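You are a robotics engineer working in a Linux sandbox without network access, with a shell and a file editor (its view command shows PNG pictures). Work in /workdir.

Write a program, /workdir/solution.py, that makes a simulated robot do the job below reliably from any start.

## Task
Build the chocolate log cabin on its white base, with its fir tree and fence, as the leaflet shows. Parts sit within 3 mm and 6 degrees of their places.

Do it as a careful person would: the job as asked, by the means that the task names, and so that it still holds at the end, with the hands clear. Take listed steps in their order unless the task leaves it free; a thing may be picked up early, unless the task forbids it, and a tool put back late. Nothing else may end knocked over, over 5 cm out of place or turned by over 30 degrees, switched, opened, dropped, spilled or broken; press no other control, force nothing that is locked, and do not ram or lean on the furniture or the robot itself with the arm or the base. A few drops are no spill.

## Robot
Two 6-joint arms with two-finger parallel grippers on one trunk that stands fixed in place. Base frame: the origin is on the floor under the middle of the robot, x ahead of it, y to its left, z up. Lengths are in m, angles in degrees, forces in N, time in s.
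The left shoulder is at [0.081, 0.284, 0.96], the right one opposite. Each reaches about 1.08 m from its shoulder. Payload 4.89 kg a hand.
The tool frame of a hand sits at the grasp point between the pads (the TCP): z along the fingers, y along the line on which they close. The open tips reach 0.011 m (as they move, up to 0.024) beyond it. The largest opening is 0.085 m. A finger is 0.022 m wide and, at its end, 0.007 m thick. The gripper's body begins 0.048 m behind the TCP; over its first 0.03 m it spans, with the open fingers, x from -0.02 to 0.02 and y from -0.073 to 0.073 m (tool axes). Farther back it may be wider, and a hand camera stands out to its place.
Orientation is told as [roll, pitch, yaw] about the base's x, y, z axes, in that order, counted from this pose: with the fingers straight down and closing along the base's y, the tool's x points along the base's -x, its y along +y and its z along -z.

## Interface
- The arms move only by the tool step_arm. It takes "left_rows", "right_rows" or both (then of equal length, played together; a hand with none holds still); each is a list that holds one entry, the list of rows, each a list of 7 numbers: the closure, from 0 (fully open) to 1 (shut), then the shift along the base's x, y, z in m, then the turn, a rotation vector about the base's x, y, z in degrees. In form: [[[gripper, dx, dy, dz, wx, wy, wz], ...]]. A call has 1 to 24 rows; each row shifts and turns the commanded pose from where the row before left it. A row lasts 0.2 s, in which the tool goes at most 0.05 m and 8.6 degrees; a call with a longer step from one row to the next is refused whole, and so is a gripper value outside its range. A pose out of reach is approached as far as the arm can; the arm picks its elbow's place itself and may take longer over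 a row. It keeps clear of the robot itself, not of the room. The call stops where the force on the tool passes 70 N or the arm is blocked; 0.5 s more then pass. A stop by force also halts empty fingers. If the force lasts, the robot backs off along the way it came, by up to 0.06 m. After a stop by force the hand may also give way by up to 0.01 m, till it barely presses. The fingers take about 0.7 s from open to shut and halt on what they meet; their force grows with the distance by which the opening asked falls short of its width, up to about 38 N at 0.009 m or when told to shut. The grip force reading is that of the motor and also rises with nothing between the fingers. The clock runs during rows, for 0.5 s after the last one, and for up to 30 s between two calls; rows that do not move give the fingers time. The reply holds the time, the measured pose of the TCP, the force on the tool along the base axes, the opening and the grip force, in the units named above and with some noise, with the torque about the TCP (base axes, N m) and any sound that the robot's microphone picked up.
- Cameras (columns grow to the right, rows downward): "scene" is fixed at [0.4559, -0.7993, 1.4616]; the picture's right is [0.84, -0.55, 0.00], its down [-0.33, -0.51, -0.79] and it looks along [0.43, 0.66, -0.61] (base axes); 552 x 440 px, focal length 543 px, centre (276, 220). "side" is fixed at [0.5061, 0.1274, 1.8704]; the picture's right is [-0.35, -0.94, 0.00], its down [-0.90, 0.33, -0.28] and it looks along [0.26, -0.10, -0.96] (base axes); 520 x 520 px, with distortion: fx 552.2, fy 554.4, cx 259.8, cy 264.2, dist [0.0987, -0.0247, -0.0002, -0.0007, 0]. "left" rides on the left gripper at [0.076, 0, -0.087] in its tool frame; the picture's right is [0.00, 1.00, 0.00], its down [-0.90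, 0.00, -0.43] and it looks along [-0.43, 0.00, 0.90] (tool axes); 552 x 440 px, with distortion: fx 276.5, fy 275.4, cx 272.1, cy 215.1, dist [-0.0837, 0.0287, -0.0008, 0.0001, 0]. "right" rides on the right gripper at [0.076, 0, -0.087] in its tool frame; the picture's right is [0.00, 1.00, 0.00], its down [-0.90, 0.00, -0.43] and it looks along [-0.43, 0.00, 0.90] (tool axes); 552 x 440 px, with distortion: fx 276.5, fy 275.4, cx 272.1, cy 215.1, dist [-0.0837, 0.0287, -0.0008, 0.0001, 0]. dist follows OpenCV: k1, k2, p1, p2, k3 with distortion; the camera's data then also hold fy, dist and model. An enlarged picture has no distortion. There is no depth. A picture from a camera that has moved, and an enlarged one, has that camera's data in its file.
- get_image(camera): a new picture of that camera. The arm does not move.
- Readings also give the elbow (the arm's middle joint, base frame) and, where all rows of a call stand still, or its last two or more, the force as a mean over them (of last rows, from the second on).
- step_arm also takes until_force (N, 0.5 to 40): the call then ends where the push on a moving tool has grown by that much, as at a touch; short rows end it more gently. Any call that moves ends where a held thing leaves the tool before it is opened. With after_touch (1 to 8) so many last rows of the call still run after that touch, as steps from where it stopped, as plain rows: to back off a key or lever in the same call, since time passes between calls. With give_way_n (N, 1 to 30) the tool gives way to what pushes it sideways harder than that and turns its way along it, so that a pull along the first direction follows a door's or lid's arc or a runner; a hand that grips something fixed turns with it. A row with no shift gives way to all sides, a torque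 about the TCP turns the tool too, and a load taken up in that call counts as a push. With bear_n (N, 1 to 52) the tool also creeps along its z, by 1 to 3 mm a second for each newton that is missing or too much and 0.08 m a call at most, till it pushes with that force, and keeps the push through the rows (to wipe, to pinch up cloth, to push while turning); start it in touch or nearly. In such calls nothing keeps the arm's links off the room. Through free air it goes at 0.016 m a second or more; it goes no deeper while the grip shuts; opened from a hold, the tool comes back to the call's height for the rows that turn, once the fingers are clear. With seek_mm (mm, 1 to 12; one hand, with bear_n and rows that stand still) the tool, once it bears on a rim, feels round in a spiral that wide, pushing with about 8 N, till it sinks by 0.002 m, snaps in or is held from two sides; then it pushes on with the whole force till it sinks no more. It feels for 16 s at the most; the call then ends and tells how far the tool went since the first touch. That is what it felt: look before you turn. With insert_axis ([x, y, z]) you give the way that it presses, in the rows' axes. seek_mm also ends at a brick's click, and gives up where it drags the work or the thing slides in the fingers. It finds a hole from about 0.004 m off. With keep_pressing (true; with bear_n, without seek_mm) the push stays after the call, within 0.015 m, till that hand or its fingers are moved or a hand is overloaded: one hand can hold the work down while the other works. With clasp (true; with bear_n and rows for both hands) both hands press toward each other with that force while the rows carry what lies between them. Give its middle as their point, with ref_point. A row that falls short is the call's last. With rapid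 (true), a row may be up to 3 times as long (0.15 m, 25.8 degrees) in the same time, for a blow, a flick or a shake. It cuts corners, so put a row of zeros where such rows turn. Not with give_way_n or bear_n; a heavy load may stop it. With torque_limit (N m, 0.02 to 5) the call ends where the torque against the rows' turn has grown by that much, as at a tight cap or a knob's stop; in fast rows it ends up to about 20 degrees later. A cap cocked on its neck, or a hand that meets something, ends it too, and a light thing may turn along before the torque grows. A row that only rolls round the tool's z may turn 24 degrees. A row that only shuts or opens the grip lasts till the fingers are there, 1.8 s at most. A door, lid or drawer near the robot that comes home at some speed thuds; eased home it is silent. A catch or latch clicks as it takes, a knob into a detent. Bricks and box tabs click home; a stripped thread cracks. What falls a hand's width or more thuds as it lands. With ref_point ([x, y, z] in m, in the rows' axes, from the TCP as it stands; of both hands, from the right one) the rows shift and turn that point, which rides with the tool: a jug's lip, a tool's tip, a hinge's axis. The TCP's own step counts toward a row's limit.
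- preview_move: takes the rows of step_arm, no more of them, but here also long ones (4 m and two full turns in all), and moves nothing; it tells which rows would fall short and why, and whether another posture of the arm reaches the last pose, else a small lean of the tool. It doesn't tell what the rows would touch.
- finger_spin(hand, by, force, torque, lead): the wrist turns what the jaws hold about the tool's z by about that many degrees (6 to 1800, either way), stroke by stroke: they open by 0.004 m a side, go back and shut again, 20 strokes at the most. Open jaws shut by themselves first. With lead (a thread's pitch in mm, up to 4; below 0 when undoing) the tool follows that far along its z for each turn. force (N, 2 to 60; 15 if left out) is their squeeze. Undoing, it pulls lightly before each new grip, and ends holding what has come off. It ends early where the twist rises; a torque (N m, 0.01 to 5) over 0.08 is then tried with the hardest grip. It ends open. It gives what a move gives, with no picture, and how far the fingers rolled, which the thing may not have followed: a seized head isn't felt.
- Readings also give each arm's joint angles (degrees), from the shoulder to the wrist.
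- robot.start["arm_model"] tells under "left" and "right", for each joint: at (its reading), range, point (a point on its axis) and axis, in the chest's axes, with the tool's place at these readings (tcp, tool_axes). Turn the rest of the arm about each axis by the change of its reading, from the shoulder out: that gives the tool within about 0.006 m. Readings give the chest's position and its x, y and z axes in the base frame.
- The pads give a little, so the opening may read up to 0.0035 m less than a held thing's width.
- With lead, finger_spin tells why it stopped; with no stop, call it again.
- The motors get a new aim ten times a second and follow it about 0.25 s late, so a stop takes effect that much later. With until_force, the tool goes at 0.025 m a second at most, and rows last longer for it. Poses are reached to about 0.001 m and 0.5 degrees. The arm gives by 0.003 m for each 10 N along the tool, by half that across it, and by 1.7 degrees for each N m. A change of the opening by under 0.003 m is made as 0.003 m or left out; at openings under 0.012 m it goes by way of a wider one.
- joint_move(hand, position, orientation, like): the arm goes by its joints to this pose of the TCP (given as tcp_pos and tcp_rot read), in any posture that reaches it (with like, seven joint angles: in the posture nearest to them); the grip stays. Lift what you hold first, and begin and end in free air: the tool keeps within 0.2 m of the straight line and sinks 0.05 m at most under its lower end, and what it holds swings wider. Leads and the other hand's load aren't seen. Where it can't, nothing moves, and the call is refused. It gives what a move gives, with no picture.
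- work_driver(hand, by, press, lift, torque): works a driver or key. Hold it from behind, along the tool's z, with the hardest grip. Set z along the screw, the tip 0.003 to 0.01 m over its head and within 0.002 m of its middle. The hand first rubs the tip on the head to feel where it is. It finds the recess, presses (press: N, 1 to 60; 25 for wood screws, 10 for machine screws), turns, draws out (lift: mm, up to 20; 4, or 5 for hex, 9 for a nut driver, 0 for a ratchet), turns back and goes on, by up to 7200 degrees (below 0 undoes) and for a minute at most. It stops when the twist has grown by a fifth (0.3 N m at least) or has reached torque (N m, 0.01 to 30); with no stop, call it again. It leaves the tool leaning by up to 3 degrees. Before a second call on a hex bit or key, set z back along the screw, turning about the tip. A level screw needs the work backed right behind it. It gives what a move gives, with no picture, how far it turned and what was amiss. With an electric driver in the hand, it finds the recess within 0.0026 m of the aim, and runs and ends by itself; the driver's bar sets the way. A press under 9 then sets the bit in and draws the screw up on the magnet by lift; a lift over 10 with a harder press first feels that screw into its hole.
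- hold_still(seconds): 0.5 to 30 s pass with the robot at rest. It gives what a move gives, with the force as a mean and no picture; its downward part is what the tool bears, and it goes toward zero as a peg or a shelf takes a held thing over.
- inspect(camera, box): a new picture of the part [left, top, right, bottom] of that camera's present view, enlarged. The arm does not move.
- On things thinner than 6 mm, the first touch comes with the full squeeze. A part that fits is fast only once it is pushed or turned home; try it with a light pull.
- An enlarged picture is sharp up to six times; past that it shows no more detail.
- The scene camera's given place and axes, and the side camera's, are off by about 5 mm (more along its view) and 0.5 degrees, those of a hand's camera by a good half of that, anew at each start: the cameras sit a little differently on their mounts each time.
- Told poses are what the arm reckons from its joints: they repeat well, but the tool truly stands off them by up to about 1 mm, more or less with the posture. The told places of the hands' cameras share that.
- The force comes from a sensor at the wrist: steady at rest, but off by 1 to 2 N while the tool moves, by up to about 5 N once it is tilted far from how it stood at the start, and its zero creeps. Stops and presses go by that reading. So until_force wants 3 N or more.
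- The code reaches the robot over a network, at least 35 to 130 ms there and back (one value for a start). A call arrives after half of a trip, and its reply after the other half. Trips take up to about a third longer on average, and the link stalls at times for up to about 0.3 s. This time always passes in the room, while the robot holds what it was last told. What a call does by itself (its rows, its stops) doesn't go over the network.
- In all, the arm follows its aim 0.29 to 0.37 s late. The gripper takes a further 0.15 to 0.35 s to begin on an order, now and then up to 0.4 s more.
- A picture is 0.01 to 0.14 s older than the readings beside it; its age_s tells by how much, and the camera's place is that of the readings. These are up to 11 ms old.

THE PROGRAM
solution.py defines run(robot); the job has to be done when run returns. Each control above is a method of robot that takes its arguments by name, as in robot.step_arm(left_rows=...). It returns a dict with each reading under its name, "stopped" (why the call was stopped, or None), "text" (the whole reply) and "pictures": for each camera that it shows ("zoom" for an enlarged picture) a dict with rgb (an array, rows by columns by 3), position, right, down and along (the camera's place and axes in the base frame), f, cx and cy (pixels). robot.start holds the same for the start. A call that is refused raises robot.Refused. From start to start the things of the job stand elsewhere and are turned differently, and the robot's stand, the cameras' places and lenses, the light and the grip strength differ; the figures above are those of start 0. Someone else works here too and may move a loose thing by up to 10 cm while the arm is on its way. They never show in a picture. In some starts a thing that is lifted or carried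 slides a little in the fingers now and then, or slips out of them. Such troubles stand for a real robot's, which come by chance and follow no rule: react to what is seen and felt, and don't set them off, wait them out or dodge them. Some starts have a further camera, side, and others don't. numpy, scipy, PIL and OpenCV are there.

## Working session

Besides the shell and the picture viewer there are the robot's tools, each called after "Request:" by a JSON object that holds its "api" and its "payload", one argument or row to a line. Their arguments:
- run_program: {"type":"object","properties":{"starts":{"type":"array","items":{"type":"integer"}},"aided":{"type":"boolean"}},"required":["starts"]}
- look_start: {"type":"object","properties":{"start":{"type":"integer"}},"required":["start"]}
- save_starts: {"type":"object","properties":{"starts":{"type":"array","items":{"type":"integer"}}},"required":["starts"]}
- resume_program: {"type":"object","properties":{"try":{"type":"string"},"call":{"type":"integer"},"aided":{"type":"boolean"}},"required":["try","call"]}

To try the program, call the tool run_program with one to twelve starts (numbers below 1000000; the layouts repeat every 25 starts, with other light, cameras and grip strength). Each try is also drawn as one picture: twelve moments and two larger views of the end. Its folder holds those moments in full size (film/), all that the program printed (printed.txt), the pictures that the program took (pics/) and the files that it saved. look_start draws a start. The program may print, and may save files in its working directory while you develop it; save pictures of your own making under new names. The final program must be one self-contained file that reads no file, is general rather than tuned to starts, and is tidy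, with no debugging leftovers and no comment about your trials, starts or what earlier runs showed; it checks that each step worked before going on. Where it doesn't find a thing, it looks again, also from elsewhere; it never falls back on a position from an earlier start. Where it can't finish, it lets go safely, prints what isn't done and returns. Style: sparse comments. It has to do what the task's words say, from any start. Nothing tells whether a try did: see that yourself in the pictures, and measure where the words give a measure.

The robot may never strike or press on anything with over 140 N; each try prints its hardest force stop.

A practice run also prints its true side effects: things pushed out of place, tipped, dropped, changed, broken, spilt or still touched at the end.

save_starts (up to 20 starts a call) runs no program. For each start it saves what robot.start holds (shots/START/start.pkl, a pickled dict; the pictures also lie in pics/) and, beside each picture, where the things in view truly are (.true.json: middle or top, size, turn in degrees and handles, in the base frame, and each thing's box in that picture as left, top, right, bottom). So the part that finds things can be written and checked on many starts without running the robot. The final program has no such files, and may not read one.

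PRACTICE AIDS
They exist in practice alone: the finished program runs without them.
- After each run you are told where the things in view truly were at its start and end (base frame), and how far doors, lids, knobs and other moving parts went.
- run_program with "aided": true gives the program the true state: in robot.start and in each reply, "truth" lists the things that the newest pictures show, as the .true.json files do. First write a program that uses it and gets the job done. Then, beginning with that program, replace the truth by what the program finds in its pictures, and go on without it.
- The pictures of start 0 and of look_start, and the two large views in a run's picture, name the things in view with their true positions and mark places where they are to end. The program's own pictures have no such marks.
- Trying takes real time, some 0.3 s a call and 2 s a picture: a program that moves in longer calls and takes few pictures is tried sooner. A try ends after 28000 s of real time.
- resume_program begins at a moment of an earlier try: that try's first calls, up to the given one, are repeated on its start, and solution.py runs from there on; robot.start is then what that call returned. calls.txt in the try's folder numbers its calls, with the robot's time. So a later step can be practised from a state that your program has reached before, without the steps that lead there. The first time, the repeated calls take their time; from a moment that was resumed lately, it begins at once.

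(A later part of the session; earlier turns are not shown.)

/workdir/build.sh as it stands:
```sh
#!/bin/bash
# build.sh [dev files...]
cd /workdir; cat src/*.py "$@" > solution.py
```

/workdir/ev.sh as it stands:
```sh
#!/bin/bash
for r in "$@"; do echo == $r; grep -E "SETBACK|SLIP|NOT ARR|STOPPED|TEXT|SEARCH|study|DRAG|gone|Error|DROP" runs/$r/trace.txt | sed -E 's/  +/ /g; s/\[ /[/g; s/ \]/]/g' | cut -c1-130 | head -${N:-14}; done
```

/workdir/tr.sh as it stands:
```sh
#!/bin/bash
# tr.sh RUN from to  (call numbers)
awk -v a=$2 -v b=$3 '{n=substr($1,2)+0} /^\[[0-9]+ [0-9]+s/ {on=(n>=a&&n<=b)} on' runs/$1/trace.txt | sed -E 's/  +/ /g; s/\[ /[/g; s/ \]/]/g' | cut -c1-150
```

Request:
{"api": "run_program", "payload": {
  "starts": [12,13],
  "aided": true
}}

```text
start 12: the program ran to its end; ended at 298 s after 132 calls; force stops 0; side effects: none; picture: runs/016_start12/film.png
truly, at the start (base frame, m): showpiece base middle [0.732, -0.067, 0.76], turned -93.0 degrees; long chocolate log middle [0.676, 0.156, 0.749], turned 99.0 degrees; long chocolate log middle [0.725, 0.195, 0.749], turned -88.0 degrees; short chocolate log middle [0.653, 0.344, 0.749], turned 115.0 degrees; short chocolate log middle [0.736, 0.341, 0.749], turned -82.0 degrees; long chocolate log middle [0.919, 0.004, 0.749], turned 145.0 degrees; long chocolate log middle [0.817, 0.201, 0.749], turned -73.0 degrees; short chocolate log middle [0.78, 0.404, 0.749], turned 92.0 degrees; short chocolate log middle [0.831, 0.356, 0.749], turned -90.0 degrees; long chocolate log middle [0.881, 0.195, 0.749], turned -88.0 degrees; long chocolate log middle [1.009, 0.211, 0.749], turned -18.0 degrees; chocolate gable middle [0.918, 0.42, 0.763], turned -57.0 degrees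; chocolate gable middle [1.062, 0.314, 0.763], turned 64.0 degrees; chocolate roof middle [0.772, -0.384, 0.772], turned 171.0 degrees; chocolate chimney middle [0.678, -0.509, 0.753], turned -179.0 degrees; chocolate door piece middle [0.889, -0.284, 0.773], turned -76.0 degrees
truly, at the end (base frame, m): showpiece base middle [0.732, -0.067, 0.76], turned -93.0 degrees; long chocolate log middle [0.647, 0.157, 0.749], turned 99.0 degrees; long chocolate log middle [0.725, 0.195, 0.749], turned -88.0 degrees; short chocolate log middle [0.661, 0.296, 0.749], turned 115.0 degrees; short chocolate log middle [0.736, 0.341, 0.749], turned -82.0 degrees; long chocolate log middle [0.919, 0.004, 0.749], turned 145.0 degrees; long chocolate log middle [0.817, 0.201, 0.749], turned -73.0 degrees; short chocolate log middle [0.78, 0.404, 0.749], turned 92.0 degrees; short chocolate log middle [0.831, 0.356, 0.749], turned -90.0 degrees; long chocolate log middle [0.881, 0.195, 0.749], turned -88.0 degrees; long chocolate log middle [1.009, 0.211, 0.749], turned -18.0 degrees; chocolate gable middle [0.911, 0.372, 0.763], turned -56.0 degrees; chocolate gable middle [1.062, 0.314, 0.763], turned 64.0 degrees; chocolate roof middle [0.772, -0.384, 0.772], turned 171.0 degrees; chocolate chimney middle [0.717, -0.477, 0.753], turned -179.0 degrees; chocolate door piece middle [0.889, -0.284, 0.773], turned -76.0 degrees

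start 13: the program ran to its end; ended at 304 s after 132 calls; force stops 0; side effects: none; picture: runs/016_start13/film.png
truly, at the start (base frame, m): showpiece base middle [0.777, -0.135, 0.76], turned 87.0 degrees; long chocolate log middle [0.714, 0.085, 0.749], turned -77.0 degrees; long chocolate log middle [0.771, 0.139, 0.749], turned 86.0 degrees; short chocolate log middle [0.692, 0.217, 0.749], turned -86.0 degrees; short chocolate log middle [0.654, 0.301, 0.749], turned 90.0 degrees; long chocolate log middle [1.029, 0.116, 0.749], turned -9.0 degrees; long chocolate log middle [0.813, 0.11, 0.749], turned -89.0 degrees; short chocolate log middle [0.77, 0.358, 0.749], turned 176.0 degrees; short chocolate log middle [0.824, 0.26, 0.749], turned -92.0 degrees; long chocolate log middle [0.902, 0.126, 0.749], turned -125.0 degrees; long chocolate log middle [0.957, -0.155, 0.749], turned 128.0 degrees; chocolate gable middle [0.885, 0.27, 0.763], turned -68.0 degrees; chocolate gable middle [0.98, 0.344, 0.763], turned 19.0 degrees; chocolate roof middle [0.733, -0.439, 0.772], turned -7.0 degrees; chocolate chimney middle [0.996, -0.345, 0.753], turned 21.0 degrees; chocolate door piece middle [0.859, -0.356, 0.773], turned -83.0 degrees
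truly, at the end (base frame, m): showpiece base middle [0.777, -0.135, 0.76], turned 87.0 degrees; long chocolate log middle [0.685, 0.085, 0.749], turned -77.0 degrees; long chocolate log middle [0.771, 0.139, 0.749], turned 86.0 degrees; short chocolate log middle [0.692, 0.217, 0.749], turned -86.0 degrees; short chocolate log middle [0.649, 0.273, 0.749], turned 90.0 degrees; long chocolate log middle [1.029, 0.116, 0.749], turned -9.0 degrees; long chocolate log middle [0.813, 0.11, 0.749], turned -89.0 degrees; short chocolate log middle [0.77, 0.358, 0.749], turned 176.0 degrees; short chocolate log middle [0.824, 0.26, 0.749], turned -92.0 degrees; long chocolate log middle [0.902, 0.126, 0.749], turned -125.0 degrees; long chocolate log middle [0.957, -0.155, 0.749], turned 128.0 degrees; chocolate gable middle [0.878, 0.222, 0.763], turned -68.0 degrees; chocolate gable middle [0.98, 0.344, 0.763], turned 19.0 degrees; chocolate roof middle [0.733, -0.439, 0.772], turned -7.0 degrees; chocolate chimney middle [0.976, -0.304, 0.753], turned 22.0 degrees; chocolate door piece middle [0.859, -0.356, 0.773], turned -83.0 degrees
```

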